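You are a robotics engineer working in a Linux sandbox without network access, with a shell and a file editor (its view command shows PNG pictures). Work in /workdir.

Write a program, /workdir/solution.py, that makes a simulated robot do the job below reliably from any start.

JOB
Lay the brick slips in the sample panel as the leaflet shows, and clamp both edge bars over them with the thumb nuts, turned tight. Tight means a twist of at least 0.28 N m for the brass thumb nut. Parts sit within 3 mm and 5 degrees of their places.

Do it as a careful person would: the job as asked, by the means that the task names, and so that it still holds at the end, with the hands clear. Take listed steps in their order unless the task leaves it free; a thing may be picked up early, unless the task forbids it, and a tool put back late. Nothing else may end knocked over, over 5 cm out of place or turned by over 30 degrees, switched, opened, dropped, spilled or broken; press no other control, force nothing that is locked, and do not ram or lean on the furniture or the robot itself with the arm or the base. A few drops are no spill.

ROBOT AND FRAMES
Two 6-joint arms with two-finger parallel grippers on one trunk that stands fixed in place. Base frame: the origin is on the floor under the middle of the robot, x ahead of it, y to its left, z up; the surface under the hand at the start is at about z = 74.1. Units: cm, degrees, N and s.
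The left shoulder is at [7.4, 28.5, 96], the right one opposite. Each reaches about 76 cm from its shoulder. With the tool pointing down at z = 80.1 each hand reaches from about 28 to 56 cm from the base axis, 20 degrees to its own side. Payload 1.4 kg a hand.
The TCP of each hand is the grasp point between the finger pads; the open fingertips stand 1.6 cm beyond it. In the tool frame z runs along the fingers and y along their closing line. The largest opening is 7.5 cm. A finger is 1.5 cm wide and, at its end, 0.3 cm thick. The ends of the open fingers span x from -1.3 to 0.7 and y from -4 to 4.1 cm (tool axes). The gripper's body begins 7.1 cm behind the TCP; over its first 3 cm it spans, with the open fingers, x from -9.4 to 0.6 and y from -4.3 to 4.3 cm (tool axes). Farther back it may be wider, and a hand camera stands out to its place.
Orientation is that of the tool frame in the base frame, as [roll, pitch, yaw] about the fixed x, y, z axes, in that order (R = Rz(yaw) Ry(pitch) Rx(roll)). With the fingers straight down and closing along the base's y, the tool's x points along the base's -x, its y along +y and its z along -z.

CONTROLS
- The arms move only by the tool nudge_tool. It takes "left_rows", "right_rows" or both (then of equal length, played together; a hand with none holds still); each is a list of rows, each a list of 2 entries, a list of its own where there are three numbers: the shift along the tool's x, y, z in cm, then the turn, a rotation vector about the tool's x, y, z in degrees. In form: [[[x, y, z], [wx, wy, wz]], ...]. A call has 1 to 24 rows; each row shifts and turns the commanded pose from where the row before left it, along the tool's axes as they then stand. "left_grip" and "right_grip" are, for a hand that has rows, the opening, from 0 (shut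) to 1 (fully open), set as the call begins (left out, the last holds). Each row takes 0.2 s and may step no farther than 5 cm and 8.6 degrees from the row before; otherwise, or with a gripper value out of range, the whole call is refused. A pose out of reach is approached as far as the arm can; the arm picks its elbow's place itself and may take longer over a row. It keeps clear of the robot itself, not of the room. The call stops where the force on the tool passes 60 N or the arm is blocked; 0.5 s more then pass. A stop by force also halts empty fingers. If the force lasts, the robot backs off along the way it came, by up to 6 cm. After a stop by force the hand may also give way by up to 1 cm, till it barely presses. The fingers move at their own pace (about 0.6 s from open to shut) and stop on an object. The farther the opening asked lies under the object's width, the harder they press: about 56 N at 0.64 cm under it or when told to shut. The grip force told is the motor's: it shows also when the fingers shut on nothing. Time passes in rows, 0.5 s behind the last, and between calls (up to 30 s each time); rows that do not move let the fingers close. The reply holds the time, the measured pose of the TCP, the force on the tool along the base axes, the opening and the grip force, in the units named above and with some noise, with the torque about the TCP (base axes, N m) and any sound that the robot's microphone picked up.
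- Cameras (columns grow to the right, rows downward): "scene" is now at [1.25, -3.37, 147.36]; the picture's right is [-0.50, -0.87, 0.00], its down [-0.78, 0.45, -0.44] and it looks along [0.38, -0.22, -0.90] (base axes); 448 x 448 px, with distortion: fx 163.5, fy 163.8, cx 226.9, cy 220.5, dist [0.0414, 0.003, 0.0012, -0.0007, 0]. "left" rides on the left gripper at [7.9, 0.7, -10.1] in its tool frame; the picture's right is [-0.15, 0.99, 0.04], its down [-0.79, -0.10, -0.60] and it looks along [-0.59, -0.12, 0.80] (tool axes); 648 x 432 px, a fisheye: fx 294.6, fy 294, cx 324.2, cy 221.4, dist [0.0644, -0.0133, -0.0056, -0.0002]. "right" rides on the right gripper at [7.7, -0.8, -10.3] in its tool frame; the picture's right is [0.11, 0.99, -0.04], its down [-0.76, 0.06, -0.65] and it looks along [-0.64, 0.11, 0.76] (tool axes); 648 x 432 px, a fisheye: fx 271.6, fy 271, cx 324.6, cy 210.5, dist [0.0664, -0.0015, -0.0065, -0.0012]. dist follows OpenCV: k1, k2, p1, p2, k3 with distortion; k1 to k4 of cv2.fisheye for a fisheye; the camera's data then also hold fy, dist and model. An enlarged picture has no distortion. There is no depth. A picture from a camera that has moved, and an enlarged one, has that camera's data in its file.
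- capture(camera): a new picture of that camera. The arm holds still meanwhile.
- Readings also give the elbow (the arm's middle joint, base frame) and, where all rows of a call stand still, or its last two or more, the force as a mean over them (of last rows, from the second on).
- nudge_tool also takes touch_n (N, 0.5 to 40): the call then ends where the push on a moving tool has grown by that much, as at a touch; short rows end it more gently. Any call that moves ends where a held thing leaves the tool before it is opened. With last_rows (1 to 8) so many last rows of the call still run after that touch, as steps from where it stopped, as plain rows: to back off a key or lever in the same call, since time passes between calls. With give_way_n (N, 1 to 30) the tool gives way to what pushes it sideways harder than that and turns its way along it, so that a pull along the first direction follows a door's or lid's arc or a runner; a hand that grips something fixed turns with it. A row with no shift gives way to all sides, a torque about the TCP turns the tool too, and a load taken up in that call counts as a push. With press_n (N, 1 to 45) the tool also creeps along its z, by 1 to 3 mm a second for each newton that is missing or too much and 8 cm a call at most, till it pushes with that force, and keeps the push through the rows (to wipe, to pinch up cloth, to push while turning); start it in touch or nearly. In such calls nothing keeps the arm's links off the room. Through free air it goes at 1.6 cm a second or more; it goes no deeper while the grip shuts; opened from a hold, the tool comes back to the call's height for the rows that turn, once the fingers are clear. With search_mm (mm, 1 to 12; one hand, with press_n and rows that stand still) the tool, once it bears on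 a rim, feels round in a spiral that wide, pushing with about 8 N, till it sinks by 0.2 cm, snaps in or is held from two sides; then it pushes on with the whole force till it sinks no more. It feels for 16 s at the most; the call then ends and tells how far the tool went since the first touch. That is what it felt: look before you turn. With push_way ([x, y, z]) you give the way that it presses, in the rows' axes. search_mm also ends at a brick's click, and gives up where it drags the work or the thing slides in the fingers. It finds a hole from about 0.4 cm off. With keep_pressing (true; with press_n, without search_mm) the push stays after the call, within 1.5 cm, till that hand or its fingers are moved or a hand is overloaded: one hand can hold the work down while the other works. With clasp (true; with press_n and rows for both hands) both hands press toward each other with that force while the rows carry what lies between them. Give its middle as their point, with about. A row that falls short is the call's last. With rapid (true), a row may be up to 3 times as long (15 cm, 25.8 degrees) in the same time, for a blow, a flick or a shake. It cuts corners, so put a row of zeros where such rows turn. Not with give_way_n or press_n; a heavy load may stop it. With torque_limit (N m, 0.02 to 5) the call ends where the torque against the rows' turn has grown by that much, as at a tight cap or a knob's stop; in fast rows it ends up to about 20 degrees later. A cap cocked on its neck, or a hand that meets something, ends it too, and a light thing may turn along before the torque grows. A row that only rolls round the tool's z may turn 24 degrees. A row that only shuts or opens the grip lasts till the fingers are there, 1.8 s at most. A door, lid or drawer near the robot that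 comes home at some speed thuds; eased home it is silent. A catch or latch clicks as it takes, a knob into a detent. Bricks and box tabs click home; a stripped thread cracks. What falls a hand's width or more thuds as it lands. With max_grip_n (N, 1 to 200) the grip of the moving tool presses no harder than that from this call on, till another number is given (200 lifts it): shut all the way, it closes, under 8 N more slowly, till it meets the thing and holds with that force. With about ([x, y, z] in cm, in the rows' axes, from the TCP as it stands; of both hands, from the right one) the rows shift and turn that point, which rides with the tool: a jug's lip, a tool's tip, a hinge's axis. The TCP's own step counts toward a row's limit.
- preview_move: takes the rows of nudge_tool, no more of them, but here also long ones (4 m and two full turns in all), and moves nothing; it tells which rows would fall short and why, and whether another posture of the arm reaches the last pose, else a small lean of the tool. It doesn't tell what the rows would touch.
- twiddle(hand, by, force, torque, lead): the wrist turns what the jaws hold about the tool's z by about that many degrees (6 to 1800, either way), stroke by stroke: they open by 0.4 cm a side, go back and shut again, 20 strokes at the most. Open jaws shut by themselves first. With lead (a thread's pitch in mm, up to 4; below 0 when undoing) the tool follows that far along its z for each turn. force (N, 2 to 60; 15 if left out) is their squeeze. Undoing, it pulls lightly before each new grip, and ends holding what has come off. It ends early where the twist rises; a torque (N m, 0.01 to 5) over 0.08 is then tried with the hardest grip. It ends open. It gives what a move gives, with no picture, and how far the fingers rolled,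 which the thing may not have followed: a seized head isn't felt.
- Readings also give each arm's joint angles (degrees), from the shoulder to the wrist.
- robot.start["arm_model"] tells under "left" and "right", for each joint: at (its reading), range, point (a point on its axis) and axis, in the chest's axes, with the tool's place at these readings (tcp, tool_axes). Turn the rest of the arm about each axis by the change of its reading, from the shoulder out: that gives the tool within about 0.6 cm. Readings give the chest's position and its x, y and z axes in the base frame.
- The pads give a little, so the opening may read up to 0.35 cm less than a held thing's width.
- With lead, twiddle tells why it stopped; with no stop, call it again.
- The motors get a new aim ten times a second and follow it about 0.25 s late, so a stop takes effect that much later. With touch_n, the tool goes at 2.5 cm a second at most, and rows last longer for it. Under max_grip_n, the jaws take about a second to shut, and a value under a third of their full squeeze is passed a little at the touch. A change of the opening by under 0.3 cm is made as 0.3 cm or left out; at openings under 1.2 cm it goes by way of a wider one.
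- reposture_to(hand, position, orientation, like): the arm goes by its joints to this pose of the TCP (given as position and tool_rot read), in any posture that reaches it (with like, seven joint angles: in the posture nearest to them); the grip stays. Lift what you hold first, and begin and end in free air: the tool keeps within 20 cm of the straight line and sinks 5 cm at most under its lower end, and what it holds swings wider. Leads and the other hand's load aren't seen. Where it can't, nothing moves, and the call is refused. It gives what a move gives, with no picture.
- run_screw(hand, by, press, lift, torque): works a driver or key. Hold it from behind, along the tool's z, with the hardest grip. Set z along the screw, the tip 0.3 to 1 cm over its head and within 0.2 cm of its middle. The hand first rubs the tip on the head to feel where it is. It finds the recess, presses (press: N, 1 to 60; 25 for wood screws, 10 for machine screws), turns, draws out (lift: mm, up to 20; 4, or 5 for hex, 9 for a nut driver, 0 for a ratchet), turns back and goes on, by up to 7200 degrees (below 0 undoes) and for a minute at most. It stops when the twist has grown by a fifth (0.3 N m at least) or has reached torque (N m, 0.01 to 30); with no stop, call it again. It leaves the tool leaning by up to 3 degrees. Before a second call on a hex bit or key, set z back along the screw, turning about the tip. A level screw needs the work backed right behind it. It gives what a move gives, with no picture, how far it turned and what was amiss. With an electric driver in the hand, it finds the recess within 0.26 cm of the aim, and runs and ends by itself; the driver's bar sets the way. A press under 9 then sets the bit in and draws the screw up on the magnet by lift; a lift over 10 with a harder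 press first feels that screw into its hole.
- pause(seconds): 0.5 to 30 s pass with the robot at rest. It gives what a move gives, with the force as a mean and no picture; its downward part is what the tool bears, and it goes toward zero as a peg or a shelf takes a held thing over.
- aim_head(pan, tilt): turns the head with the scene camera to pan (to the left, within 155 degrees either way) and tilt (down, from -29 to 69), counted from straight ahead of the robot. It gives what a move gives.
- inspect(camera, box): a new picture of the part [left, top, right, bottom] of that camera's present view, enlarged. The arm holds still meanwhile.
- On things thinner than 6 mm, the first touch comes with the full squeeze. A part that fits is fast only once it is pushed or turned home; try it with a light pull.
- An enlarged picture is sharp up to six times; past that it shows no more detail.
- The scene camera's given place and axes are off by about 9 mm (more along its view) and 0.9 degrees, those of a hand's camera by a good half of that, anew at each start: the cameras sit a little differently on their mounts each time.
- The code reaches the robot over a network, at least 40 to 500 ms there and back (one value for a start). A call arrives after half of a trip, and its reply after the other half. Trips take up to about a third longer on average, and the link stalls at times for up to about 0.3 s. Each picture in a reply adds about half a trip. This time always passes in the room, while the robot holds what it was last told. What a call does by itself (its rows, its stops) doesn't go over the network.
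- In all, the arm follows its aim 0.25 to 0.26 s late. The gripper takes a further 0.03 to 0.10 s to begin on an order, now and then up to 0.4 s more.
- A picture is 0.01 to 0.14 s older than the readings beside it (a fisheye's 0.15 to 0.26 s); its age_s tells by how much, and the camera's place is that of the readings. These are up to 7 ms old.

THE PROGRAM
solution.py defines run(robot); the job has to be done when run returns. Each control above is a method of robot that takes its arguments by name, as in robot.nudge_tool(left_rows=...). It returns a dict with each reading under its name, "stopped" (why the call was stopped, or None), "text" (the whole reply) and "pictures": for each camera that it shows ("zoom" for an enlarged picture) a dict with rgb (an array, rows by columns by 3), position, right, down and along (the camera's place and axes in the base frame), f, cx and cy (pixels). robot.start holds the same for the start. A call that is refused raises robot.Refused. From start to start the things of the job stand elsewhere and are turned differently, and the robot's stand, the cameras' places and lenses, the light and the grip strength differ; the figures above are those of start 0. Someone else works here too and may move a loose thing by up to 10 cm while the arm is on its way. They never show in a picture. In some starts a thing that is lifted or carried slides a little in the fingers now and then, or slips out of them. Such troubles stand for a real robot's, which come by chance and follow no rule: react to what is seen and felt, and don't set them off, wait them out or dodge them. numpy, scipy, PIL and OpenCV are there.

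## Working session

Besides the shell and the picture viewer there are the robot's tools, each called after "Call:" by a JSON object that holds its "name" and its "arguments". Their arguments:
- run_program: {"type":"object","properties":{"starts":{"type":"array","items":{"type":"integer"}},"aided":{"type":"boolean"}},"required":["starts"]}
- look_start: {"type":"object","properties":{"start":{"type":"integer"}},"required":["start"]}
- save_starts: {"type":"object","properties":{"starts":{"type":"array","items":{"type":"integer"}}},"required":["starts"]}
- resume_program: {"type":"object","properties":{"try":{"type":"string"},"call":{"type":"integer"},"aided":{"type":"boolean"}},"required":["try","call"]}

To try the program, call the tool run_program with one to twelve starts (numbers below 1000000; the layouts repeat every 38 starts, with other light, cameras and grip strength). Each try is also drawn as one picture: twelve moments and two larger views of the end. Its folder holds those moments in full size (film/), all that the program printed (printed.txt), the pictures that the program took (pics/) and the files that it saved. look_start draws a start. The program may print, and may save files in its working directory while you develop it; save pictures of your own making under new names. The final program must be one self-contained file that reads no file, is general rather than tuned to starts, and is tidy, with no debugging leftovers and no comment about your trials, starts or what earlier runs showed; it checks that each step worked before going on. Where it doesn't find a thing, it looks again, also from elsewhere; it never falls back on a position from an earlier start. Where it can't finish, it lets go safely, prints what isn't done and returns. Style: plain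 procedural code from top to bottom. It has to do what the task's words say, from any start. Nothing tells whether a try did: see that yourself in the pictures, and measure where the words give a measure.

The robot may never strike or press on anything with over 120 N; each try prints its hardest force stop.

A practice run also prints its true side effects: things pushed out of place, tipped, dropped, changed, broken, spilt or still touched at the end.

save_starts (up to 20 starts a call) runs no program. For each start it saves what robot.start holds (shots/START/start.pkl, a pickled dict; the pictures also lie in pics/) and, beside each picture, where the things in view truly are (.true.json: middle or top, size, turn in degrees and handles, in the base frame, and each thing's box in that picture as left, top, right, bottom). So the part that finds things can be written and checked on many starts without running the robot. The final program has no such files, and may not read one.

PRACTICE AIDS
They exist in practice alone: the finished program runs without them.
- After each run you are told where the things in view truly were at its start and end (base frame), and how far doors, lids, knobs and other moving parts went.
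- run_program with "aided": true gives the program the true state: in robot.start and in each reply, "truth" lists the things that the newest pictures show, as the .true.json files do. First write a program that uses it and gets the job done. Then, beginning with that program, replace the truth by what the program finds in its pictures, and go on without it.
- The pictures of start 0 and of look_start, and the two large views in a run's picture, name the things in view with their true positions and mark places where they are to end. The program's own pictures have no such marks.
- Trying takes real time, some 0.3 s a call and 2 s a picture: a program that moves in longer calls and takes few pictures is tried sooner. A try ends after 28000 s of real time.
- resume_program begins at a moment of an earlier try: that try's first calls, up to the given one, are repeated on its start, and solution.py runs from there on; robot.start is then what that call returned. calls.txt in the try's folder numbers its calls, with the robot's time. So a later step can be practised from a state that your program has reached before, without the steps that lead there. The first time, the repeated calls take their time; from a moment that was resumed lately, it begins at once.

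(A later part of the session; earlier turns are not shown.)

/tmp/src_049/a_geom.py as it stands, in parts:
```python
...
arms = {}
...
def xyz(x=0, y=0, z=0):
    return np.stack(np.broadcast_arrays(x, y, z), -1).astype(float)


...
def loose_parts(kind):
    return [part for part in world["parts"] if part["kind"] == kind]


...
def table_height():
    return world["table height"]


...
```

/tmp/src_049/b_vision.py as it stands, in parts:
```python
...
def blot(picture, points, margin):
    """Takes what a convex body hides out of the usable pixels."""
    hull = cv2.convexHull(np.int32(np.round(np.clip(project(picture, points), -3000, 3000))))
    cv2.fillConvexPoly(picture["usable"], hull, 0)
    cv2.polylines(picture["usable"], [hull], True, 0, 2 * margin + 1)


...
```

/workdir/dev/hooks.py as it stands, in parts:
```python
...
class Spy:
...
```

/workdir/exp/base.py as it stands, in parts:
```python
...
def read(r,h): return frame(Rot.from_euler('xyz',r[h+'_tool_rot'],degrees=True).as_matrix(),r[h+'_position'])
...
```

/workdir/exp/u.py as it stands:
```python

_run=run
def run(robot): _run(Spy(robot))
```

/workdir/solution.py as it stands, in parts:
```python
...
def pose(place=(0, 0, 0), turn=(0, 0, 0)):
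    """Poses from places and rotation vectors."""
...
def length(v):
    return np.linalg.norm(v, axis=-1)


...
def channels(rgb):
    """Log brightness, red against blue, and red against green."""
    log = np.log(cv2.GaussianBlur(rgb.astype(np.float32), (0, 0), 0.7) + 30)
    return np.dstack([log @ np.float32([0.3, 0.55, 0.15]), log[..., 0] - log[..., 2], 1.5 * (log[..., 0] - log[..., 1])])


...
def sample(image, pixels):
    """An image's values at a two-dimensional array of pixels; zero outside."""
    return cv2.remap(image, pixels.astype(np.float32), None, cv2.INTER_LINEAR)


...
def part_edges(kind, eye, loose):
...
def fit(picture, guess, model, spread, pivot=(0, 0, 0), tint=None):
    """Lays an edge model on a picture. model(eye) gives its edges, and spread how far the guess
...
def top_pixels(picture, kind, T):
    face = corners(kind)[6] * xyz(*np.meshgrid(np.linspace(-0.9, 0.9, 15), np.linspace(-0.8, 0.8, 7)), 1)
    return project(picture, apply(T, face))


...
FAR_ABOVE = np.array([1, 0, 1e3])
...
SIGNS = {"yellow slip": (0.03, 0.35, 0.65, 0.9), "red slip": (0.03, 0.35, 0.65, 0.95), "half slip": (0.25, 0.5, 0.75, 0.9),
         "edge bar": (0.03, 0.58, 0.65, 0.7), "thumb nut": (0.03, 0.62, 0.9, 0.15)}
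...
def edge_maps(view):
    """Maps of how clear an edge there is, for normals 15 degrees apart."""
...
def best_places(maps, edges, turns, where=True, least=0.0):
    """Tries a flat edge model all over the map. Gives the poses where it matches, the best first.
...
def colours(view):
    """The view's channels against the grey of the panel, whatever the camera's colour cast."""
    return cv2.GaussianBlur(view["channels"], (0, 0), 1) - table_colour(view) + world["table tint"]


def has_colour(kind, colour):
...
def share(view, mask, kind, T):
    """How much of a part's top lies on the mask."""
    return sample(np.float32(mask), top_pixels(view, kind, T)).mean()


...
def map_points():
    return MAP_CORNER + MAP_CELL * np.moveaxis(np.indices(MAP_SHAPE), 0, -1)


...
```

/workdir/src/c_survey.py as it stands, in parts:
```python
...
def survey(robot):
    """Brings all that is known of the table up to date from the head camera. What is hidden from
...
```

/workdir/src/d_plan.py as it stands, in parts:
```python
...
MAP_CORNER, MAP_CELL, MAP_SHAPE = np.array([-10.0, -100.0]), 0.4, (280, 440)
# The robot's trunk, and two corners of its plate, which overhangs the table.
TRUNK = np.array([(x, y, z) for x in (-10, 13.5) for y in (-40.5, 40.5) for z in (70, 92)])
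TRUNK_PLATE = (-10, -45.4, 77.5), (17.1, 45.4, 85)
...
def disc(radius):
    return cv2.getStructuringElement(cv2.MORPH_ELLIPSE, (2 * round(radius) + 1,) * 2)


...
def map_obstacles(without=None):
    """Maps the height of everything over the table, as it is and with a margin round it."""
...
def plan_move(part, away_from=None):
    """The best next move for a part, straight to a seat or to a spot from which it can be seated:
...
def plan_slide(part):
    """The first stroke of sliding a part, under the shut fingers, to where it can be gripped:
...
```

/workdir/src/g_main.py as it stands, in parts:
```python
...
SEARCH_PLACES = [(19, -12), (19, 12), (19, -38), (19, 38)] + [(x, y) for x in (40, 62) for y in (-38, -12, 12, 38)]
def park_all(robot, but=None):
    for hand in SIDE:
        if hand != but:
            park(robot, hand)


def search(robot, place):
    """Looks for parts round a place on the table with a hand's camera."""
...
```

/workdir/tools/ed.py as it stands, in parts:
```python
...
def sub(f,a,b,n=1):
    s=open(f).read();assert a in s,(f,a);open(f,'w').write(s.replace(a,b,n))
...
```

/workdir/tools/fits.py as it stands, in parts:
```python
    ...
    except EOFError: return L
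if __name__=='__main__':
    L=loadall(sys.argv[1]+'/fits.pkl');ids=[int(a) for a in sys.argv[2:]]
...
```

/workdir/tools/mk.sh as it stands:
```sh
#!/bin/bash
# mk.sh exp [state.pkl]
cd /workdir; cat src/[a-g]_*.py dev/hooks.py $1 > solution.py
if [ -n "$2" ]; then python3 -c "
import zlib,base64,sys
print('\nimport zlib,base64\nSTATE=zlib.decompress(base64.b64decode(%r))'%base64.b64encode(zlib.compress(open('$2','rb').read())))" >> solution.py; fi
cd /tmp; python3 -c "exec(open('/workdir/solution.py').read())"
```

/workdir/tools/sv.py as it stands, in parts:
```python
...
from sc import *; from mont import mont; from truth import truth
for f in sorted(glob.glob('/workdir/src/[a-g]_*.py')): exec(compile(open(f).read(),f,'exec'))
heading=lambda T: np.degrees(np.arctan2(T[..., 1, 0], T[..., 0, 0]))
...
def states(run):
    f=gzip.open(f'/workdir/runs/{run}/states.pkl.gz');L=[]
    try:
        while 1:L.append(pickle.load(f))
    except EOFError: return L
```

View /tmp/a.png

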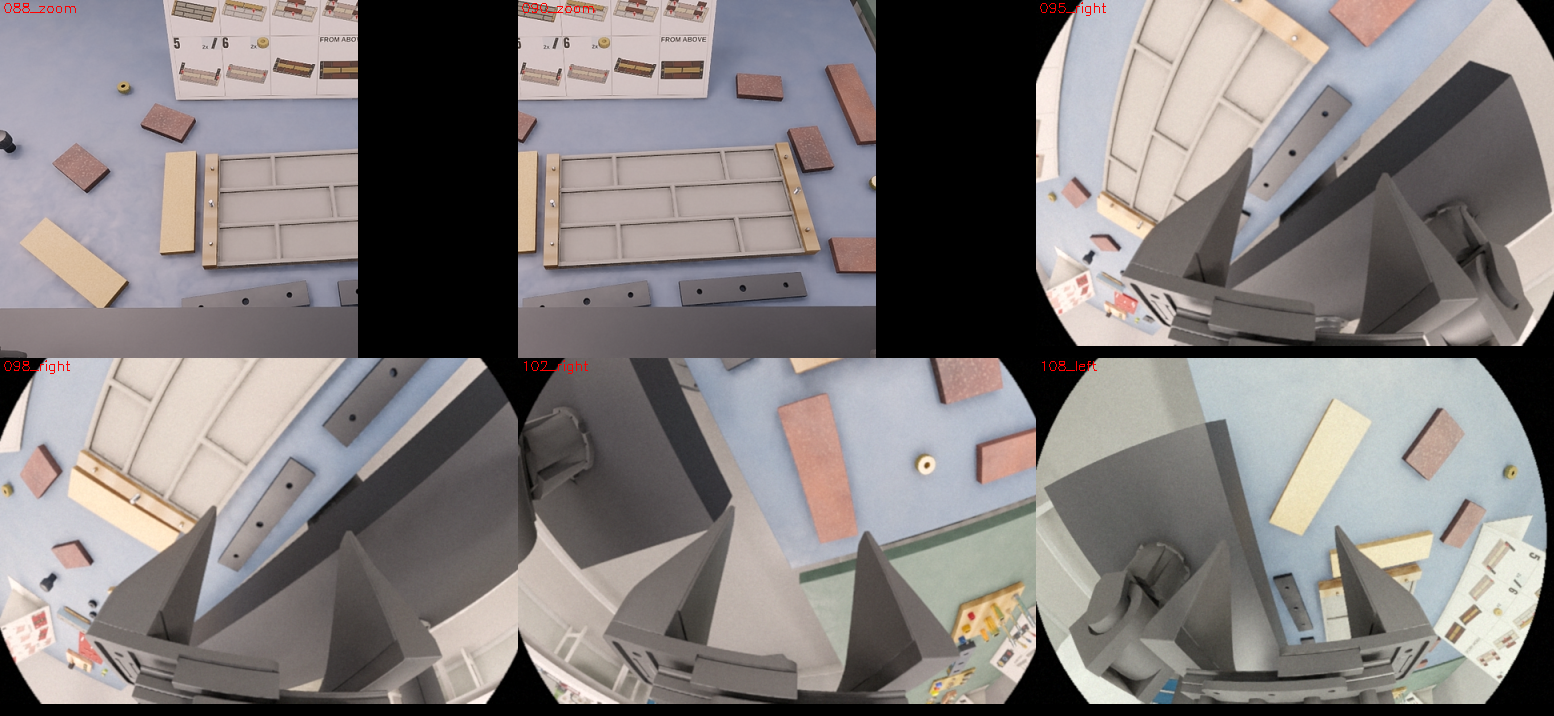

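```bash
cd /workdir && cat tools/srch.py | cut -c1-200; cat > exp/q1.py <<'E'

class Enough(BaseException): pass
_cand = candidates
def candidates(view, lenience):
    r = _cand(view, lenience)
    if world['gauged']:
        pickle.dump(dict(n=_N[0], len=lenience, view={k: v for k, v in view.items() if k != 'channels'}, truth=_LAST.get('truth'),
                         world={k: v for k, v in world.items() if k not in ('heights', 'heights with margin', 'backdrop')}), gzip.open('cand.pkl.gz', 'ab'))
    return r
def seat_one(robot, kind):
    for x, y in SEARCH_PLACES:
        keep = world['parts']
        map_obstacles(); world['parts'] = []
        with suppress(Trouble): search(robot, xyz(x, y + world["panel"][1, 3], table_height()))
        world['parts'] = keep
    raise Enough
def look_over(robot):
    map_obstacles(); park_all(robot); survey(robot)
_run = run
def run(robot):
    with suppress(Enough): _run(Spy(robot))
E
tools/mk.sh exp/q1.py
```

```text
exec(open('/workdir/tools/sv.py').read())
import json
def loadpic(run,name):
    j=json.load(open(f'/workdir/runs/{run}/pics/{name}.json'));j['rgb']=cv2.imread(f'/workdir/runs/{run}/pics/{name}.png')[...,::-1].copy();return j
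class Fake:
    def __init__(s,p): s.p=p
    def capture(s,camera): return {'pictures':{camera:s.p}}
def restore(run,k):
    n,w,a=states(run)[k];world.clear();world.update(w);arms.update(a);[x.setdefault('barred',[]) for x in a.values()];map_obstacles();return n
def put_arm(run,name):
    s=int(run.split('start')[1]);st=pickle.load(open(f'/workdir/shots/{s}/start.pkl','rb'));h=name.split('_')[1]
    note(h,st);m=inv(arms[h]['read'])@prepared(st['pictures'][h])['camera']
    p=loadpic(run,name);read=prepared(p)['camera']@inv(m);arms[h].update(read=read,joints=joints_for(h,read)[0],opening=7.5,trail=0)
    return h,Fake(p)
def hview(run,name):
    h,r=put_arm(run,name);view=plan_view([look(r,h)])
    rows, columns = np.indices(view["usable"].shape)
    view["usable"][np.hypot(columns - view["cx"], rows - view["cy"]) > 1.4 * view["f"]] = 0
    for leaflet in world["leaflets"]: blot(view, leaflet, 3)
    return view
def dbg(view,kind):
    maps, colour = edge_maps(view), colours(view)
    least_clear, least_score, least_seen, least_coloured = SIGNS[kind]
    coloured, edges = has_colour(kind, colour) & (view["usable"] > 0), part_edges(kind, FAR_ABOVE, False)
    where = (cv2.blur(np.float32(coloured), (13, 13))[::2, ::2] > 0.7 * least_coloured)
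    for guess in best_places(maps, edges, np.arange(0, 1 if kind == "thumb nut" else 180, 3), where, least_clear)[:5]:
        T, score = fit(view, guess, lambda _: edges, (0.4, 0.4, 0.5, 0, 0, 2 * (kind != "thumb nut")))
        seen = share(view, view["usable"], kind, T)
        print('  ',T[:3,3],'%.0f'%heading(T),'score %.2f seen %.2f col %.2f'%(score,seen,share(view, coloured, kind, T)/max(seen,.01)),np.median(sample(colour,top_pixels(view,kind,T)).reshape(-1,3),0)
    im=view['rgb'][...,::-1].copy();im[view['usable']==0]//=2;im2=im.copy();im2[coloured]=(0,255,0)
    c=int(view['cx']);return np.hstack([i[330:80:-1,c+170:c-170:-1] for i in (im,im2)])
```

Call:
{"name": "run_program", "arguments": {"starts": [1004,313,351,358,396,389], "aided": true}}

```text
start 1004: the program ran to its end; ended at 321 s after 104 calls; force stops 0; side effects: none; picture: runs/062_start1004/film.png
truly, at the start (base frame, cm): sample panel middle [36.3, -10.1, 76.2], turned -87.0 degrees; yellow brick slip middle [37.0, 17.5, 74.7], turned -176.0 degrees; yellow brick slip middle [25.7, 34.1, 74.7], turned -124.0 degrees; red brick slip middle [26.6, -46.2, 74.7], turned 89.0 degrees; red brick slip middle [58.8, -49.1, 74.7], turned -175.0 degrees; brown half slip middle [54.0, 21.7, 74.7], turned -114.0 degrees; brown half slip middle [43.9, 36.9, 74.7], turned 52.0 degrees; brown half slip middle [47.6, -37.2, 74.7], turned -173.0 degrees; brown half slip middle [62.9, -29.9, 74.7], turned 84.0 degrees; edge bar middle [19.3, 5.0, 74.5], turned 8.0 degrees; edge bar middle [21.2, -20.2, 74.5], turned 4.0 degrees; brass thumb nut middle [62.9, 32.1, 74.7], turned -5.0 degrees; brass thumb nut middle [40.0, -47.8, 74.7], turned 41.0 degrees; leaflet middle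 [69.3, 1.2, 86.5], turned -90.0 degrees
truly, at the end (base frame, cm): sample panel middle [36.3, -10.1, 76.2], turned -87.0 degrees; yellow brick slip middle [37.1, 17.5, 74.7], turned -176.0 degrees; yellow brick slip middle [25.7, 34.1, 74.7], turned -124.0 degrees; red brick slip middle [26.6, -46.2, 74.7], turned 89.0 degrees; red brick slip middle [58.8, -49.1, 74.7], turned -175.0 degrees; brown half slip middle [54.0, 21.7, 74.7], turned -114.0 degrees; brown half slip middle [43.9, 36.9, 74.7], turned 52.0 degrees; brown half slip middle [47.6, -37.2, 74.7], turned -173.0 degrees; brown half slip middle [62.9, -29.9, 74.7], turned 84.0 degrees; edge bar middle [19.3, 5.0, 74.5], turned 8.0 degrees; edge bar middle [21.2, -20.2, 74.5], turned 4.0 degrees; brass thumb nut middle [62.9, 32.1, 74.7], turned -5.0 degrees; brass thumb nut middle [40.0, -47.8, 74.7], turned 41.0 degrees; handle knob middle [48.6, 52.1, 76.3], turned -143.0 degrees; fence nut middle [36.0, 51.9, 74.7], turned -59.0 degrees; leaflet middle [69.3, 1.2, 86.5], turned -90.0 degrees

start 313: the program ran to its end; ended at 284 s after 102 calls; force stops 0; side effects: none; picture: runs/062_start313/film.png
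truly, at the start (base frame, cm): sample panel middle [33.7, -26.0, 75.8], turned -95.0 degrees; yellow brick slip middle [26.9, 21.5, 74.3], turned -103.0 degrees; yellow brick slip middle [34.5, 4.3, 74.3], turned 168.0 degrees; red brick slip middle [24.3, -74.2, 74.3], turned 99.0 degrees; red brick slip middle [26.1, -56.7, 74.3], turned -12.0 degrees; brown half slip middle [52.8, 17.8, 74.3], turned 90.0 degrees; brown half slip middle [36.6, 15.5, 74.3], turned 100.0 degrees; brown half slip middle [50.3, -47.7, 74.3], turned -75.0 degrees; brown half slip middle [46.7, -64.8, 74.3], turned 120.0 degrees; edge bar middle [18.5, -14.1, 74.0], turned -5.0 degrees; edge bar middle [16.9, -38.9, 74.0], turned -4.0 degrees; brass thumb nut middle [56.4, -6.1, 74.3], turned -13.0 degrees; brass thumb nut middle [51.0, -30.5, 74.3], turned -32.0 degrees; leaflet middle [68.6, -30.5, 86.0], turned -98.0 degrees
truly, at the end (base frame, cm): sample panel middle [33.7, -26.0, 75.8], turned -95.0 degrees; yellow brick slip middle [26.9, 21.5, 74.3], turned -103.0 degrees; yellow brick slip middle [34.5, 4.3, 74.3], turned 168.0 degrees; red brick slip middle [24.3, -74.2, 74.3], turned 99.0 degrees; red brick slip middle [26.1, -56.6, 74.3], turned -12.0 degrees; brown half slip middle [52.8, 17.8, 74.3], turned 90.0 degrees; brown half slip middle [36.6, 15.5, 74.3], turned 100.0 degrees; brown half slip middle [50.3, -47.7, 74.3], turned -75.0 degrees; brown half slip middle [46.7, -64.8, 74.3], turned 120.0 degrees; edge bar middle [18.5, -14.1, 74.0], turned -5.0 degrees; edge bar middle [16.9, -38.9, 74.0], turned -4.0 degrees; brass thumb nut middle [56.4, -6.1, 74.3], turned -13.0 degrees; brass thumb nut middle [51.0, -30.5, 74.3], turned -32.0 degrees; fence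 nut middle [42.3, 34.7, 74.2], turned -85.0 degrees; handle knob middle [55.4, 34.8, 75.8], turned -148.0 degrees; fence nut middle [44.3, 42.1, 74.2], turned -136.0 degrees

start 351: the program ran to its end; ended at 283 s after 99 calls; force stops 0; side effects: none; picture: runs/062_start351/film.png
truly, at the start (base frame, cm): sample panel middle [33.7, -26.0, 75.8], turned -95.0 degrees; yellow brick slip middle [26.9, 21.5, 74.3], turned -103.0 degrees; yellow brick slip middle [34.5, 4.3, 74.3], turned 168.0 degrees; red brick slip middle [24.3, -74.2, 74.3], turned 99.0 degrees; red brick slip middle [26.1, -56.7, 74.3], turned -12.0 degrees; brown half slip middle [52.8, 17.8, 74.3], turned 90.0 degrees; brown half slip middle [36.6, 15.6, 74.3], turned 100.0 degrees; brown half slip middle [50.3, -47.7, 74.3], turned -75.0 degrees; brown half slip middle [46.7, -64.7, 74.3], turned 120.0 degrees; edge bar middle [18.5, -14.1, 74.0], turned -5.0 degrees; edge bar middle [16.9, -38.9, 74.0], turned -4.0 degrees; brass thumb nut middle [56.4, -6.1, 74.3], turned -13.0 degrees; brass thumb nut middle [51.0, -30.5, 74.3], turned -32.0 degrees
truly, at the end (base frame, cm): sample panel middle [33.7, -26.0, 75.8], turned -95.0 degrees; yellow brick slip middle [26.9, 21.5, 74.3], turned -103.0 degrees; yellow brick slip middle [34.5, 4.3, 74.3], turned 168.0 degrees; red brick slip middle [24.3, -74.2, 74.3], turned 99.0 degrees; red brick slip middle [26.1, -56.7, 74.3], turned -12.0 degrees; brown half slip middle [52.8, 17.8, 74.3], turned 90.0 degrees; brown half slip middle [36.6, 15.6, 74.3], turned 100.0 degrees; brown half slip middle [50.3, -47.7, 74.3], turned -75.0 degrees; brown half slip middle [46.7, -64.7, 74.3], turned 120.0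 degrees; edge bar middle [18.5, -14.1, 74.0], turned -5.0 degrees; edge bar middle [16.9, -38.9, 74.0], turned -4.0 degrees; brass thumb nut middle [56.4, -6.1, 74.3], turned -13.0 degrees; brass thumb nut middle [51.0, -30.5, 74.3], turned -32.0 degrees; fence nut middle [42.3, 34.7, 74.2], turned -85.0 degrees; handle knob middle [55.4, 34.8, 75.8], turned -148.0 degrees; fence nut middle [44.3, 42.1, 74.2], turned -136.0 degrees

start 358: the program ran to its end; ended at 332 s after 108 calls; force stops 0; side effects: none; picture: runs/062_start358/film.png
truly, at the start (base frame, cm): sample panel middle [36.3, -10.1, 76.2], turned -87.0 degrees; yellow brick slip middle [37.0, 17.5, 74.7], turned -176.0 degrees; yellow brick slip middle [25.7, 34.1, 74.7], turned -124.0 degrees; red brick slip middle [26.6, -46.2, 74.7], turned 89.0 degrees; red brick slip middle [58.8, -49.1, 74.7], turned -175.0 degrees; brown half slip middle [54.0, 21.7, 74.7], turned -114.0 degrees; brown half slip middle [43.9, 36.9, 74.7], turned 52.0 degrees; brown half slip middle [47.6, -37.2, 74.7], turned -173.0 degrees; brown half slip middle [62.9, -29.9, 74.7], turned 84.0 degrees; edge bar middle [19.3, 5.0, 74.5], turned 8.0 degrees; edge bar middle [21.2, -20.2, 74.5], turned 4.0 degrees; brass thumb nut middle [62.9, 32.1, 74.7], turned -5.0 degrees; brass thumb nut middle [40.0, -47.8, 74.7], turned 41.0 degrees; leaflet middle [69.3, 1.2, 86.5], turned -90.0 degrees
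truly, at the end (base frame, cm): sample panel middle [36.3, -10.1, 76.2], turned -87.0 degrees; yellow brick slip middle [37.0, 17.5, 74.7], turned -176.0 degrees; yellow brick slip middle [25.7, 34.1, 74.7], turned -124.0 degrees; red brick slip middle [26.5, -46.2, 74.7], turned 90.0 degrees; red brick slip middle [58.8, -49.1, 74.7], turned -175.0 degrees; brown half slip middle [54.0, 21.7, 74.7], turned -114.0 degrees; brown half slip middle [43.9, 36.9, 74.7], turned 52.0 degrees; brown half slip middle [47.6, -37.2, 74.7], turned -173.0 degrees; brown half slip middle [62.9, -29.9, 74.7], turned 84.0 degrees; edge bar middle [19.3, 5.0, 74.5], turned 8.0 degrees; edge bar middle [21.2, -20.2, 74.5], turned 4.0 degrees; brass thumb nut middle [62.9, 32.1, 74.7], turned -5.0 degrees; brass thumb nut middle [40.0, -47.8, 74.7], turned 41.0 degrees; handle knob middle [48.6, 52.1, 76.3], turned -143.0 degrees; fence nut middle [36.0, 51.9, 74.7], turned -59.0 degrees; fence nut middle [34.9, 58.3, 74.7], turned -46.0 degrees

start 396: the program ran to its end; ended at 304 s after 110 calls; force stops 0; side effects: none; picture: runs/062_start396/film.png
truly, at the start (base frame, cm): sample panel middle [36.3, -10.1, 76.2], turned -87.0 degrees; yellow brick slip middle [37.0, 17.5, 74.7], turned -176.0 degrees; yellow brick slip middle [25.7, 34.1, 74.7], turned -124.0 degrees; red brick slip middle [26.6, -46.2, 74.7], turned 89.0 degrees; red brick slip middle [58.8, -49.1, 74.7], turned -175.0 degrees; brown half slip middle [54.0, 21.7, 74.7], turned -114.0 degrees; brown half slip middle [43.9, 36.9, 74.7], turned 52.0 degrees; brown half slip middle [47.6, -37.2, 74.7], turned -173.0 degrees; brown half slip middle [62.9, -29.9, 74.7], turned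 84.0 degrees; edge bar middle [19.3, 5.0, 74.5], turned 8.0 degrees; edge bar middle [21.2, -20.2, 74.5], turned 4.0 degrees; brass thumb nut middle [62.9, 32.1, 74.7], turned -5.0 degrees; brass thumb nut middle [40.0, -47.8, 74.7], turned 41.0 degrees; leaflet middle [69.3, 1.2, 86.5], turned -90.0 degrees
truly, at the end (base frame, cm): sample panel middle [36.3, -10.1, 76.2], turned -87.0 degrees; yellow brick slip middle [37.1, 17.7, 74.7], turned -176.0 degrees; yellow brick slip middle [25.7, 34.1, 74.7], turned -124.0 degrees; red brick slip middle [26.6, -46.2, 74.7], turned 89.0 degrees; red brick slip middle [58.8, -49.1, 74.7], turned -175.0 degrees; brown half slip middle [54.0, 21.7, 74.7], turned -114.0 degrees; brown half slip middle [43.9, 36.9, 74.7], turned 52.0 degrees; brown half slip middle [47.6, -37.2, 74.7], turned -173.0 degrees; brown half slip middle [62.9, -29.9, 74.7], turned 84.0 degrees; edge bar middle [19.3, 5.0, 74.5], turned 8.0 degrees; edge bar middle [21.2, -20.2, 74.5], turned 4.0 degrees; brass thumb nut middle [62.9, 32.1, 74.7], turned -5.0 degrees; brass thumb nut middle [40.0, -47.8, 74.7], turned 41.0 degrees; handle knob middle [48.6, 52.1, 76.3], turned -143.0 degrees; fence nut middle [36.0, 51.9, 74.7], turned -59.0 degrees; fence nut middle [34.9, 58.3, 74.7], turned -46.0 degrees

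start 389: the program ran to its end; ended at 274 s after 102 calls; force stops 0; side effects: none; picture: runs/062_start389/film.png
truly, at the start (base frame, cm): sample panel middle [33.7, -26.0, 75.8], turned -95.0 degrees; yellow brick slip middle [26.9, 21.5, 74.3], turned -103.0 degrees; yellow brick slip middle [34.5, 4.3, 74.3], turned 168.0 degrees; red brick slip middle [24.3, -74.2, 74.3], turned 99.0 degrees; red brick slip middle [26.1, -56.7, 74.3], turned -12.0 degrees; brown half slip middle [52.8, 17.8, 74.3], turned 90.0 degrees; brown half slip middle [36.6, 15.6, 74.3], turned 100.0 degrees; brown half slip middle [50.3, -47.7, 74.3], turned -75.0 degrees; brown half slip middle [46.7, -64.7, 74.3], turned 120.0 degrees; edge bar middle [18.5, -14.1, 74.0], turned -5.0 degrees; edge bar middle [16.9, -38.9, 74.0], turned -4.0 degrees; brass thumb nut middle [56.4, -6.1, 74.3], turned -13.0 degrees; brass thumb nut middle [51.0, -30.5, 74.3], turned -32.0 degrees
truly, at the end (base frame, cm): sample panel middle [33.7, -26.0, 75.8], turned -95.0 degrees; yellow brick slip middle [26.9, 21.5, 74.3], turned -103.0 degrees; yellow brick slip middle [34.5, 4.3, 74.3], turned 168.0 degrees; red brick slip middle [24.3, -74.2, 74.3], turned 99.0 degrees; red brick slip middle [26.2, -56.6, 74.3], turned -12.0 degrees; brown half slip middle [52.8, 17.8, 74.3], turned 90.0 degrees; brown half slip middle [36.6, 15.6, 74.3], turned 100.0 degrees; brown half slip middle [50.3, -47.7, 74.3], turned -75.0 degrees; brown half slip middle [46.7, -64.7, 74.3], turned 120.0 degrees; edge bar middle [18.5, -14.1, 74.0], turned -5.0 degrees; edge bar middle [16.9, -38.9, 74.0], turned -4.0 degrees; brass thumb nut middle [56.4, -6.1, 74.3], turned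 -13.0 degrees; brass thumb nut middle [51.0, -30.5, 74.3], turned -32.0 degrees; fence nut middle [42.3, 34.7, 74.2], turned -85.0 degrees; handle knob middle [55.4, 34.8, 75.8], turned -148.0 degrees; fence nut middle [44.3, 42.1, 74.2], turned -136.0 degrees
```

```bash
cd /workdir && cp /tmp/final_v1.py solution.py; cp /tmp/final_v1.py ends/final_v1.py; cat > tools/cand.py <<'E'
import glob,gzip,pickle,sys
for f in sorted(glob.glob('/workdir/src/[a-g]_*.py')): exec(open(f).read())
np.set_printoptions(suppress=True,precision=2,linewidth=170)
def views(run):
    f=gzip.open(run+'/cand.pkl.gz')
    while True:
        try: e=pickle.load(f)
        except EOFError: return
        world.clear();world.update(e['world']);v=e['view'];v['channels']=channels(v['rgb']);yield e,v
BARS={16:[(19.3,5.0,98),(21.2,-20.2,94)],9:[(18.5,-14.1,85),(16.9,-38.9,86)]};PAN={16:(36.3,-10.1),9:(33.7,-26.0)}
if __name__=='__main__':
  for run in sorted(glob.glob('/workdir/runs/062_*')):
    lay=int(run.split('start')[1])%38
    for i,(e,view) in enumerate(views(run)):
        if i>4: break
        kind='edge bar';maps,colour=edge_maps(view),colours(view);least_clear,least_score,least_seen,least_coloured=SIGNS[kind]
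        coloured,edges=has_colour(kind,colour)&(view['usable']>0),part_edges(kind,FAR_ABOVE,False)
        for b in BARS[lay]:
            p=np.array(b[:2])+world['panel'][:2,3]-PAN[lay]
            T0=pose(xyz(*p,table_height()),(0,0,b[2]))
            if share(view,view['usable'],kind,T0)<0.55: continue
            g=best_places(maps,edges,np.arange(0,180,3),length(map_points()-p)<3,0)
            if not len(g): print(run[-5:],i,b,'none');continue
            T,score=fit(view,g[0],lambda _:edges,(0.4,0.4,0.5,0,0,2));seen=share(view,view['usable'],kind,T)
            print(run[-4:],i,b[1],(T[:3,3]-T0[:3,3]).round(1),'sc %.2f seen %.2f col %.2f'%(score,seen,share(view,coloured,kind,T)/max(seen,.01)),np.median(sample(colour,top_pixels(view,kind,T)).reshape(-1,3),0),'tint',world['table tint'])
E
python3 tools/cand.py
```

```text
1004 0 -20.2 [-0.   0.2  0.3] sc 0.83 seen 0.92 col 0.99 [-0.42 -0.04 -0.03] tint [-0.13 -0.14 -0.1 ]
1004 1 -20.2 [ 0.3 -0.3  0.1] sc 0.70 seen 0.93 col 1.00 [-0.39 -0.02 -0.01] tint [-0.13 -0.14 -0.1 ]
t313 0 -14.1 [ 2.5 -0.2  0.1] sc 0.21 seen 1.00 col 0.43 [-0.29 -0.13 -0.06] tint [-0.25 -0.17 -0.09]
t313 1 -38.9 [0.2 0.2 0.2] sc 0.73 seen 0.78 col 1.00 [-0.46 -0.04 -0.01] tint [-0.25 -0.17 -0.09]
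t313 2 -14.1 [-0.  -0.1 -0.3] sc 0.74 seen 1.00 col 1.00 [-0.31 -0.04 -0.02] tint [-0.25 -0.17 -0.09]
t351 1 -38.9 [0.1 0.3 0.2] sc 0.56 seen 0.75 col 0.90 [-0.48 -0.05 -0.04] tint [-0.05 -0.16 -0.13]
t351 2 -14.1 [ 0.5  0.1 -0.1] sc 0.70 seen 0.92 col 0.91 [-0.65 -0.06 -0.04] tint [-0.05 -0.16 -0.13]
t358 0 5.0 [ 0.3  0.1 -0.3] sc 0.65 seen 0.98 col 1.00 [-0.32 -0.    0.01] tint [-0.21 -0.15 -0.13]
t358 0 -20.2 [ 0.2  0.1 -0.4] sc 0.79 seen 1.00 col 1.00 [-0.37  0.    0.01] tint [-0.21 -0.15 -0.13]
t358 1 -20.2 [ 0.2 -0.3  0.5] sc 0.76 seen 0.81 col 1.00 [-0.53 -0.06 -0.03] tint [-0.21 -0.15 -0.13]
t358 2 5.0 [-0.   0.3 -0.2] sc 0.79 seen 1.00 col 0.99 [-0.54 -0.03 -0.02] tint [-0.21 -0.15 -0.13]
t358 2 -20.2 [-0.2  0.8  0.1] sc 0.80 seen 0.60 col 0.98 [-0.59 -0.03 -0.02] tint [-0.21 -0.15 -0.13]
t389 0 -14.1 [ 2.4 -0.1  0.2] sc 0.25 seen 1.00 col 0.53 [-0.23 -0.1  -0.06] tint [-0.12 -0.14 -0.08]
t389 1 -38.9 [ 0.2  0.1 -0.1] sc 0.72 seen 1.00 col 0.99 [-0.47 -0.06 -0.01] tint [-0.12 -0.14 -0.08]
t389 2 -14.1 [-0.1 -0.4 -0.1] sc 0.77 seen 1.00 col 0.99 [-0.38 -0.05 -0.02] tint [-0.12 -0.14 -0.08]
t396 0 5.0 [ 0.2  0.1 -0.2] sc 0.58 seen 1.00 col 1.00 [-0.31 -0.01  0.01] tint [-0.15 -0.19 -0.17]
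t396 0 -20.2 [-0.   0.3  0.1] sc 0.75 seen 1.00 col 0.99 [-0.39 -0.03 -0.  ] tint [-0.15 -0.19 -0.17]
t396 1 -20.2 [ 0.1 -0.1  0.4] sc 0.80 seen 0.66 col 0.98 [-0.5  -0.04 -0.03] tint [-0.15 -0.19 -0.17]
t396 2 5.0 [ 0.1  0.4 -0.3] sc 0.81 seen 1.00 col 0.84 [-0.57 -0.06 -0.05] tint [-0.15 -0.19 -0.17]
```

```bash
cd /workdir && cat > /tmp/t.py <<'E'
__name__='x';exec(open('/workdir/tools/cand.py').read())
ims=[]
for run in ['/workdir/runs/062_start1004','/workdir/runs/062_start358']:
  row=[]
  for i,(e,view) in enumerate(views(run)):
    if i in (0,1,2):
        im=view['rgb'][...,::-1].copy();im[view['usable']==0]=im[view['usable']==0]//2+(0,0,40);row.append(cv2.resize(im[::-1,::-1],None,fx=.6,fy=.6));print(view['camera'][:3,3])
  print([l.round() .tolist() for l in world['leaflets']])
  ims.append(np.hstack(row))
cv2.imwrite('/tmp/a.png',np.vstack(ims))
E
python3 /tmp/t.py
```

```text
[  2.7    0.   147.84]
[ 27.68 -33.7  104.08]
[ 27.3   -9.46 103.59]
[[[59.0, -18.0, 76.0], [77.0, -18.0, 76.0], [68.0, -18.0, 100.0], [58.0, 21.0, 76.0], [76.0, 21.0, 76.0], [67.0, 21.0, 100.0]]]
[  2.71  -0.01 147.85]
[ 27.43 -36.36 104.47]
[ 20.13  16.66 103.91]
[[[62.0, -19.0, 75.0], [80.0, -19.0, 75.0], [71.0, -19.0, 100.0], [62.0, 20.0, 75.0], [80.0, 20.0, 75.0], [71.0, 20.0, 100.0]]]
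```

View /tmp/a.png

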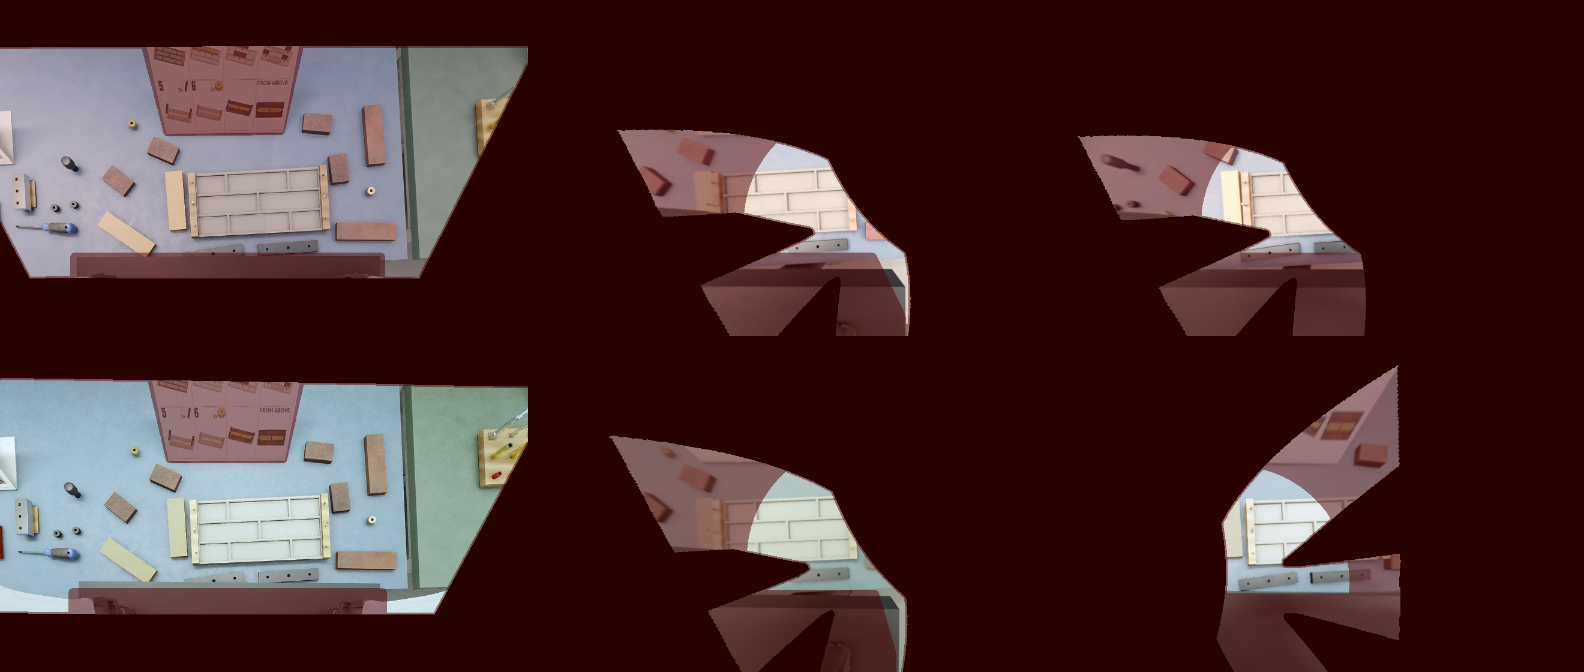

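```bash
cd /workdir && cat > /tmp/t.py <<'E'
import glob,re,json,numpy as np
np.set_printoptions(suppress=True,precision=1,linewidth=170)
R=[]
for d in sorted(glob.glob('runs/0[456]*_start*')):
    try: L=open(d+'/out.txt').read().split('\n')
    except: continue
    s=int(d.split('start')[1])
    cal=[l for l in L if 'CALIBRATED' in l][2:4]
    g=[i for i,l in enumerate(L) if 'GAUGED' in l]
    if len(cal)<2 or not g: continue
    sv=[l for l in L[g[0]:] if 'SURVEY' in l]
    if not sv: continue
    p=np.array(re.search(r'SURVEY \[.*?\] \[(.*?)\]',sv[0]).group(1).split(),float)
    t=[t for f in glob.glob(f'shots/{s%38}/pics/*.true.json') for t in json.load(open(f))['things'] if t['name']=='sample panel'][0]
    e=[np.array(c[c.rindex('[')+1:-1].split(),float) for c in cal]
    if len(e[0])!=19: continue
    R.append(np.r_[s,p-(t['centre'][:2]+[t['foot_top_z'][0]]),(e[0][9:14]+e[1][9:14])/2])
R=np.array(R);R=R[np.unique(R[:,0],return_index=True)[1]]
print(len(R),'offset mean',R[:,1:4].mean(0),'std',R[:,1:4].std(0),'min',R[:,1:4].min(0),'max',R[:,1:4].max(0))
D=R[:,1:4]-R[:,4:7];print('after',D.mean(0),D.std(0),D.min(0),D.max(0))
print(R[np.argsort(R[:,1])][[0,1,2,3,4,-3,-2,-1]])
E
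python3 /tmp/t.py
```

```text
51 offset mean [-0.1 -0.5  0.2] std [0.8 0.7 0.8] min [-1.9 -2.  -1.6] max [1.9 1.4 2. ]
after [ 0.  -0.1  0.4] [0.7 0.3 0.2] [-1.3 -0.8 -0.3] [1.5 0.6 0.7]
[[1004.    -1.9   -0.1    1.8   -2.    -0.5    1.4    0.1   -0.8]
 [  56.    -1.8   -1.3    1.6   -0.8   -0.9    1.1    0.2   -0.4]
 [ 147.    -1.8   -1.2    0.3   -1.8   -1.2   -0.1    0.1   -0.4]
 [  15.    -1.6   -0.8    1.    -2.4   -0.6    0.8    0.2   -0.1]
 [  24.    -1.    -0.6    2.    -0.5   -0.3    1.5    0.3   -0.8]
 [  31.     1.1    0.3   -0.2    0.5    0.1   -0.5   -0.    -0.7]
 [  29.     1.1    0.9    0.6    0.4    0.3    0.2   -0.1   -0.6]
 [ 396.     1.9   -0.1   -0.7    1.9   -0.2   -1.2    0.2   -0.8]]
```

```bash
cd /workdir && ls -d runs/*_start9 runs/*_start47 runs/*_start85 2>/dev/null; cat tools/ed.py; cat > /tmp/t.py <<'E'
__name__='x';exec(open('/workdir/tools/cand.py').read())
import copy,time
run=sorted(glob.glob('/workdir/runs/*_start9/states.pkl.gz'))[-1];print(run)
f=gzip.open(run);S=[]
while True:
    try:S.append(pickle.load(f))
    except EOFError:break
for n,w,a in S:
    if not 8<=len(w['seated'])<10: continue
    for off in [(0,0,0),(-1,0,1),(-2,0,2),(-3,0,2),(2,0,-1)]:
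        world.clear();world.update(copy.deepcopy(w));arms.update(copy.deepcopy(a))
        for x in arms.values(): x.setdefault('barred',[]);x['errors'][9:12]+=off
        world['panel']=pose(off)@world['panel'];world['table height']+=off[2]
        for p in world['parts']: p['pose']=pose(off)@p['pose']
        out=[]
        for p in loose_parts('edge bar'):
            c=plan_move(p)[0]
            out.append((p['pose'][:2,3].round(1).tolist(),round(c,1),round(plan_slide(p)[0],1) if c==np.inf else None))
        print(n,off,out)
E
python3 /tmp/t.py | sed 's/np.float64//g'
```

```text
runs/034_start9
runs/036_start9
runs/037_start9
runs/038_start9
runs/041_start9
runs/042_start9
import re
def sub(f,a,b,n=1):
    s=open(f).read();assert a in s,(f,a);open(f,'w').write(s.replace(a,b,n))
def subfn(f,name,new):
    s=open(f).read()
    i=s.index('\ndef %s('%name)+1;m=re.search(r'\n\n\n',s[i:]);j=i+m.start() if m else len(s)
    open(f,'w').write(s[:i]+new.strip('\n')+s[j:] if new else s[:i]+s[j+3:])
A,B,C,D,E,F,G=['/workdir/src/'+n+'.py' for n in 'a_geom b_vision c_survey d_plan e_arm f_skills g_main'.split()]
/workdir/runs/042_start9/states.pkl.gz
372 (0, 0, 0) [([17.3, -39.4], (inf), (6.4)), ([19.3, -14.9], (inf), (9.7))]
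372 (-1, 0, 1) [([16.3, -39.4], (inf), (7.1)), ([18.3, -14.9], (inf), (9.8))]
372 (-2, 0, 2) [([15.3, -39.4], (inf), (10.5)), ([17.3, -14.9], (inf), (10.7))]
372 (-3, 0, 2) [([14.3, -39.4], (inf), (13.1)), ([16.3, -14.9], (inf), (14.6))]
372 (2, 0, -1) [([19.3, -39.4], (inf), (6.4)), ([21.3, -14.9], (inf), (9.7))]
381 (0, 0, 0) [([17.3, -51.4], (-2.5), None), ([19.3, -14.9], (inf), (9.7))]
381 (-1, 0, 1) [([16.3, -51.4], (-2.5), None), ([18.3, -14.9], (inf), (9.8))]
381 (-2, 0, 2) [([15.3, -51.4], (-2.0), None), ([17.3, -14.9], (inf), (10.7))]
381 (-3, 0, 2) [([14.3, -51.4], (-2.0), None), ([16.3, -14.9], (inf), (14.6))]
381 (2, 0, -1) [([19.3, -51.4], (-2.5), None), ([21.3, -14.9], (inf), (9.7))]
409 (0, 0, 0) [([19.3, -14.9], (inf), (9.7))]
409 (-1, 0, 1) [([18.3, -14.9], (inf), (9.8))]
409 (-2, 0, 2) [([17.3, -14.9], (inf), (10.7))]
409 (-3, 0, 2) [([16.3, -14.9], (inf), (14.6))]
409 (2, 0, -1) [([21.3, -14.9], (inf), (9.7))]
419 (0, 0, 0) [([20.6, -1.5], (inf), (6.1))]
419 (-1, 0, 1) [([19.6, -1.5], (inf), (6.3))]
419 (-2, 0, 2) [([18.6, -1.5], (inf), (6.2))]
419 (-3, 0, 2) [([17.6, -1.5], (inf), (6.6))]
419 (2, 0, -1) [([22.6, -1.5], (inf), (6.1))]
433 (0, 0, 0) [([20.9, 11.6], (inf), (2.4))]
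433 (-1, 0, 1) [([19.9, 11.6], (inf), (2.4))]
433 (-2, 0, 2) [([18.9, 11.6], (inf), (2.4))]
433 (-3, 0, 2) [([17.9, 11.6], (inf), (2.4))]
433 (2, 0, -1) [([22.9, 11.6], (inf), (2.4))]
442 (0, 0, 0) [([29.6, 13.9], (-3.2), None)]
442 (-1, 0, 1) [([28.6, 13.9], (-3.2), None)]
442 (-2, 0, 2) [([27.6, 13.9], (-3.2), None)]
442 (-3, 0, 2) [([26.6, 13.9], (-3.2), None)]
442 (2, 0, -1) [([31.6, 13.9], (-3.2), None)]
```

```bash
cd /workdir && python3 - <<'E'
exec(open('/workdir/tools/ed.py').read())
sub(D,"for z in (70, 92)])","for z in (78, 92)])")
sub(D,"# The robot's trunk, and two corners of its plate, which overhangs the table.","# The robot's trunk above the table, and two corners of its plate, which overhangs the table.")
E
cat > /tmp/t.py <<'E'
__name__='x';exec(open('/workdir/tools/cand.py').read())
T0_,P0_=TRUNK.copy(),np.array(TRUNK_PLATE)
for run in sorted(glob.glob('/workdir/runs/062_*')):
    lay=int(run.split('start')[1])%38
    for i,(e,view) in enumerate(views(run)):
        if i>4: break
        if i==0: print(run[-4:],'offset',world['panel'][:2,3]-PAN[lay],table_height());continue
        for b in BARS[lay]:
          out=[]
          for dx in (-2,-1,0,1,2):
            sh=np.array([dx+world['panel'][0,3]-PAN[lay][0],0,-0.5*dx]);TRUNK,TRUNK_PLATE=T0_+sh,P0_+sh
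            view['usable']=cv2.erode(np.uint8(view['rgb'].any(2)),disc(3));blot(view,TRUNK,5)
            rows, columns = np.indices(view["usable"].shape)
            view["usable"][np.hypot(columns - view["cx"], rows - view["cy"]) > 1.4 * view["f"]] = 0
            kind='edge bar';p=np.array(b[:2])+world['panel'][:2,3]-PAN[lay]
            T0=pose(xyz(*p,table_height()),(0,0,b[2]))
            if share(view,view['usable'],kind,T0)<0.4: continue
            maps,colour=edge_maps(view),colours(view)
            coloured,edges=has_colour(kind,colour)&(view['usable']>0),part_edges(kind,FAR_ABOVE,False)
            g=best_places(maps,edges,np.arange(75,108,3),length(map_points()-p)<3,0)
            T,score=fit(view,g[0],lambda _:edges,(0.4,0.4,0.5,0,0,2));seen=share(view,view['usable'],kind,T)
            out.append('%+d: e%.1f sc %.2f seen %.2f'%(dx,length(T[:2,3]-p),score,seen))
          if out: print(' ',i,b[1],' | '.join(out))
E
python3 /tmp/t.py
```

```text
1004 offset [-1.87 -0.1 ] 75.78489147075676
  1 -20.2 -2: e0.4 sc 0.73 seen 0.96 | -1: e0.4 sc 0.73 seen 0.96 | +0: e0.4 sc 0.73 seen 0.96 | +1: e0.4 sc 0.73 seen 0.96 | +2: e0.4 sc 0.73 seen 0.96
  2 5.0 -2: e0.1 sc 0.77 seen 1.00 | -1: e0.1 sc 0.77 seen 1.00 | +0: e0.1 sc 0.78 seen 1.00 | +1: e0.3 sc 0.62 seen 1.00 | +2: e0.5 sc 0.71 seen 0.98
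  2 -20.2 -2: e0.2 sc 0.77 seen 0.57 | -1: e0.2 sc 0.77 seen 0.57 | +0: e0.2 sc 0.77 seen 0.57 | +1: e0.2 sc 0.77 seen 0.57 | +2: e0.2 sc 0.78 seen 0.57
  4 5.0 -2: e0.8 sc 0.75 seen 0.60 | -1: e0.8 sc 0.75 seen 0.60 | +0: e0.8 sc 0.74 seen 0.60 | +1: e0.7 sc 0.70 seen 0.60 | +2: e0.8 sc 0.58 seen 0.60
t313 offset [-0.08 -0.2 ] 74.36301800078941
  1 -38.9 -2: e0.2 sc 0.72 seen 1.00 | -1: e0.2 sc 0.75 seen 1.00 | +0: e0.2 sc 0.76 seen 1.00 | +1: e0.2 sc 0.71 seen 1.00 | +2: e0.4 sc 0.80 seen 0.88
  2 -14.1 -2: e0.0 sc 0.75 seen 1.00 | -1: e0.0 sc 0.75 seen 1.00 | +0: e0.1 sc 0.74 seen 1.00 | +1: e0.1 sc 0.75 seen 1.00 | +2: e0.4 sc 0.73 seen 0.95
t351 offset [-0.85 -1.15] 72.77959950109918
  1 -14.1 -2: e0.6 sc 0.82 seen 0.43 | -1: e0.6 sc 0.82 seen 0.43 | +0: e0.6 sc 0.82 seen 0.43 | +1: e0.6 sc 0.76 seen 0.44 | +2: e0.4 sc 0.66 seen 0.44
  1 -38.9 -2: e0.3 sc 0.73 seen 1.00 | -1: e0.3 sc 0.77 seen 1.00 | +0: e0.3 sc 0.78 seen 1.00 | +1: e0.4 sc 0.75 seen 1.00 | +2: e0.4 sc 0.82 seen 0.97
  2 -14.1 -2: e0.4 sc 0.70 seen 1.00 | -1: e0.4 sc 0.70 seen 1.00 | +0: e0.4 sc 0.70 seen 1.00 | +1: e0.5 sc 0.74 seen 1.00 | +2: e0.5 sc 0.68 seen 0.99
  2 -38.9 -2: e0.3 sc 0.81 seen 0.55 | -1: e0.3 sc 0.81 seen 0.55 | +0: e0.3 sc 0.76 seen 0.55 | +1: e0.2 sc 0.74 seen 0.56 | +2: e0.2 sc 0.72 seen 0.56
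t358 offset [ 0.88 -0.5 ] 74.98444157497302
  1 -20.2 -2: e0.3 sc 0.76 seen 0.81 | -1: e0.3 sc 0.76 seen 0.81 | +0: e0.3 sc 0.76 seen 0.81 | +1: e0.3 sc 0.76 seen 0.81 | +2: e0.3 sc 0.76 seen 0.81
  2 5.0 -2: e0.3 sc 0.79 seen 1.00 | -1: e0.3 sc 0.79 seen 1.00 | +0: e0.3 sc 0.80 seen 1.00 | +1: e0.3 sc 0.81 seen 1.00 | +2: e0.3 sc 0.81 seen 1.00
  2 -20.2 -2: e0.8 sc 0.80 seen 0.60 | -1: e0.8 sc 0.80 seen 0.60 | +0: e0.8 sc 0.80 seen 0.60 | +1: e0.8 sc 0.80 seen 0.60 | +2: e0.9 sc 0.79 seen 0.60
  4 5.0 -2: e1.1 sc 0.80 seen 0.50 | -1: e1.1 sc 0.80 seen 0.50 | +0: e1.1 sc 0.80 seen 0.50 | +1: e1.1 sc 0.70 seen 0.50 | +2: e1.6 sc 0.66 seen 0.53
t389 offset [ 0.54 -0.79] 71.95648650657134
  1 -38.9 -2: e0.1 sc 0.70 seen 1.00 | -1: e0.1 sc 0.71 seen 1.00 | +0: e0.2 sc 0.72 seen 1.00 | +1: e0.5 sc 0.74 seen 1.00 | +2: e0.3 sc 0.79 seen 1.00
  2 -14.1 -2: e0.4 sc 0.77 seen 1.00 | -1: e0.4 sc 0.77 seen 1.00 | +0: e0.4 sc 0.76 seen 1.00 | +1: e0.4 sc 0.76 seen 1.00 | +2: e0.5 sc 0.76 seen 0.99
t396 offset [ 1.85 -0.09] 73.27775951016757
  1 -20.2 -2: e0.2 sc 0.80 seen 0.66 | -1: e0.2 sc 0.80 seen 0.66 | +0: e0.2 sc 0.80 seen 0.66 | +1: e0.2 sc 0.80 seen 0.66 | +2: e0.2 sc 0.80 seen 0.66
  2 5.0 -2: e0.4 sc 0.81 seen 1.00 | -1: e0.4 sc 0.81 seen 1.00 | +0: e0.4 sc 0.81 seen 1.00 | +1: e0.4 sc 0.81 seen 1.00 | +2: e0.6 sc 0.82 seen 1.00
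  2 -20.2 -2: e0.9 sc 0.83 seen 0.60 | -1: e0.9 sc 0.83 seen 0.60 | +0: e0.9 sc 0.83 seen 0.60 | +1: e0.9 sc 0.83 seen 0.60 | +2: e1.0 sc 0.80 seen 0.60
```

```bash
cd /workdir && tools/mk.sh exp/u.py
```

```text
(no output)
```

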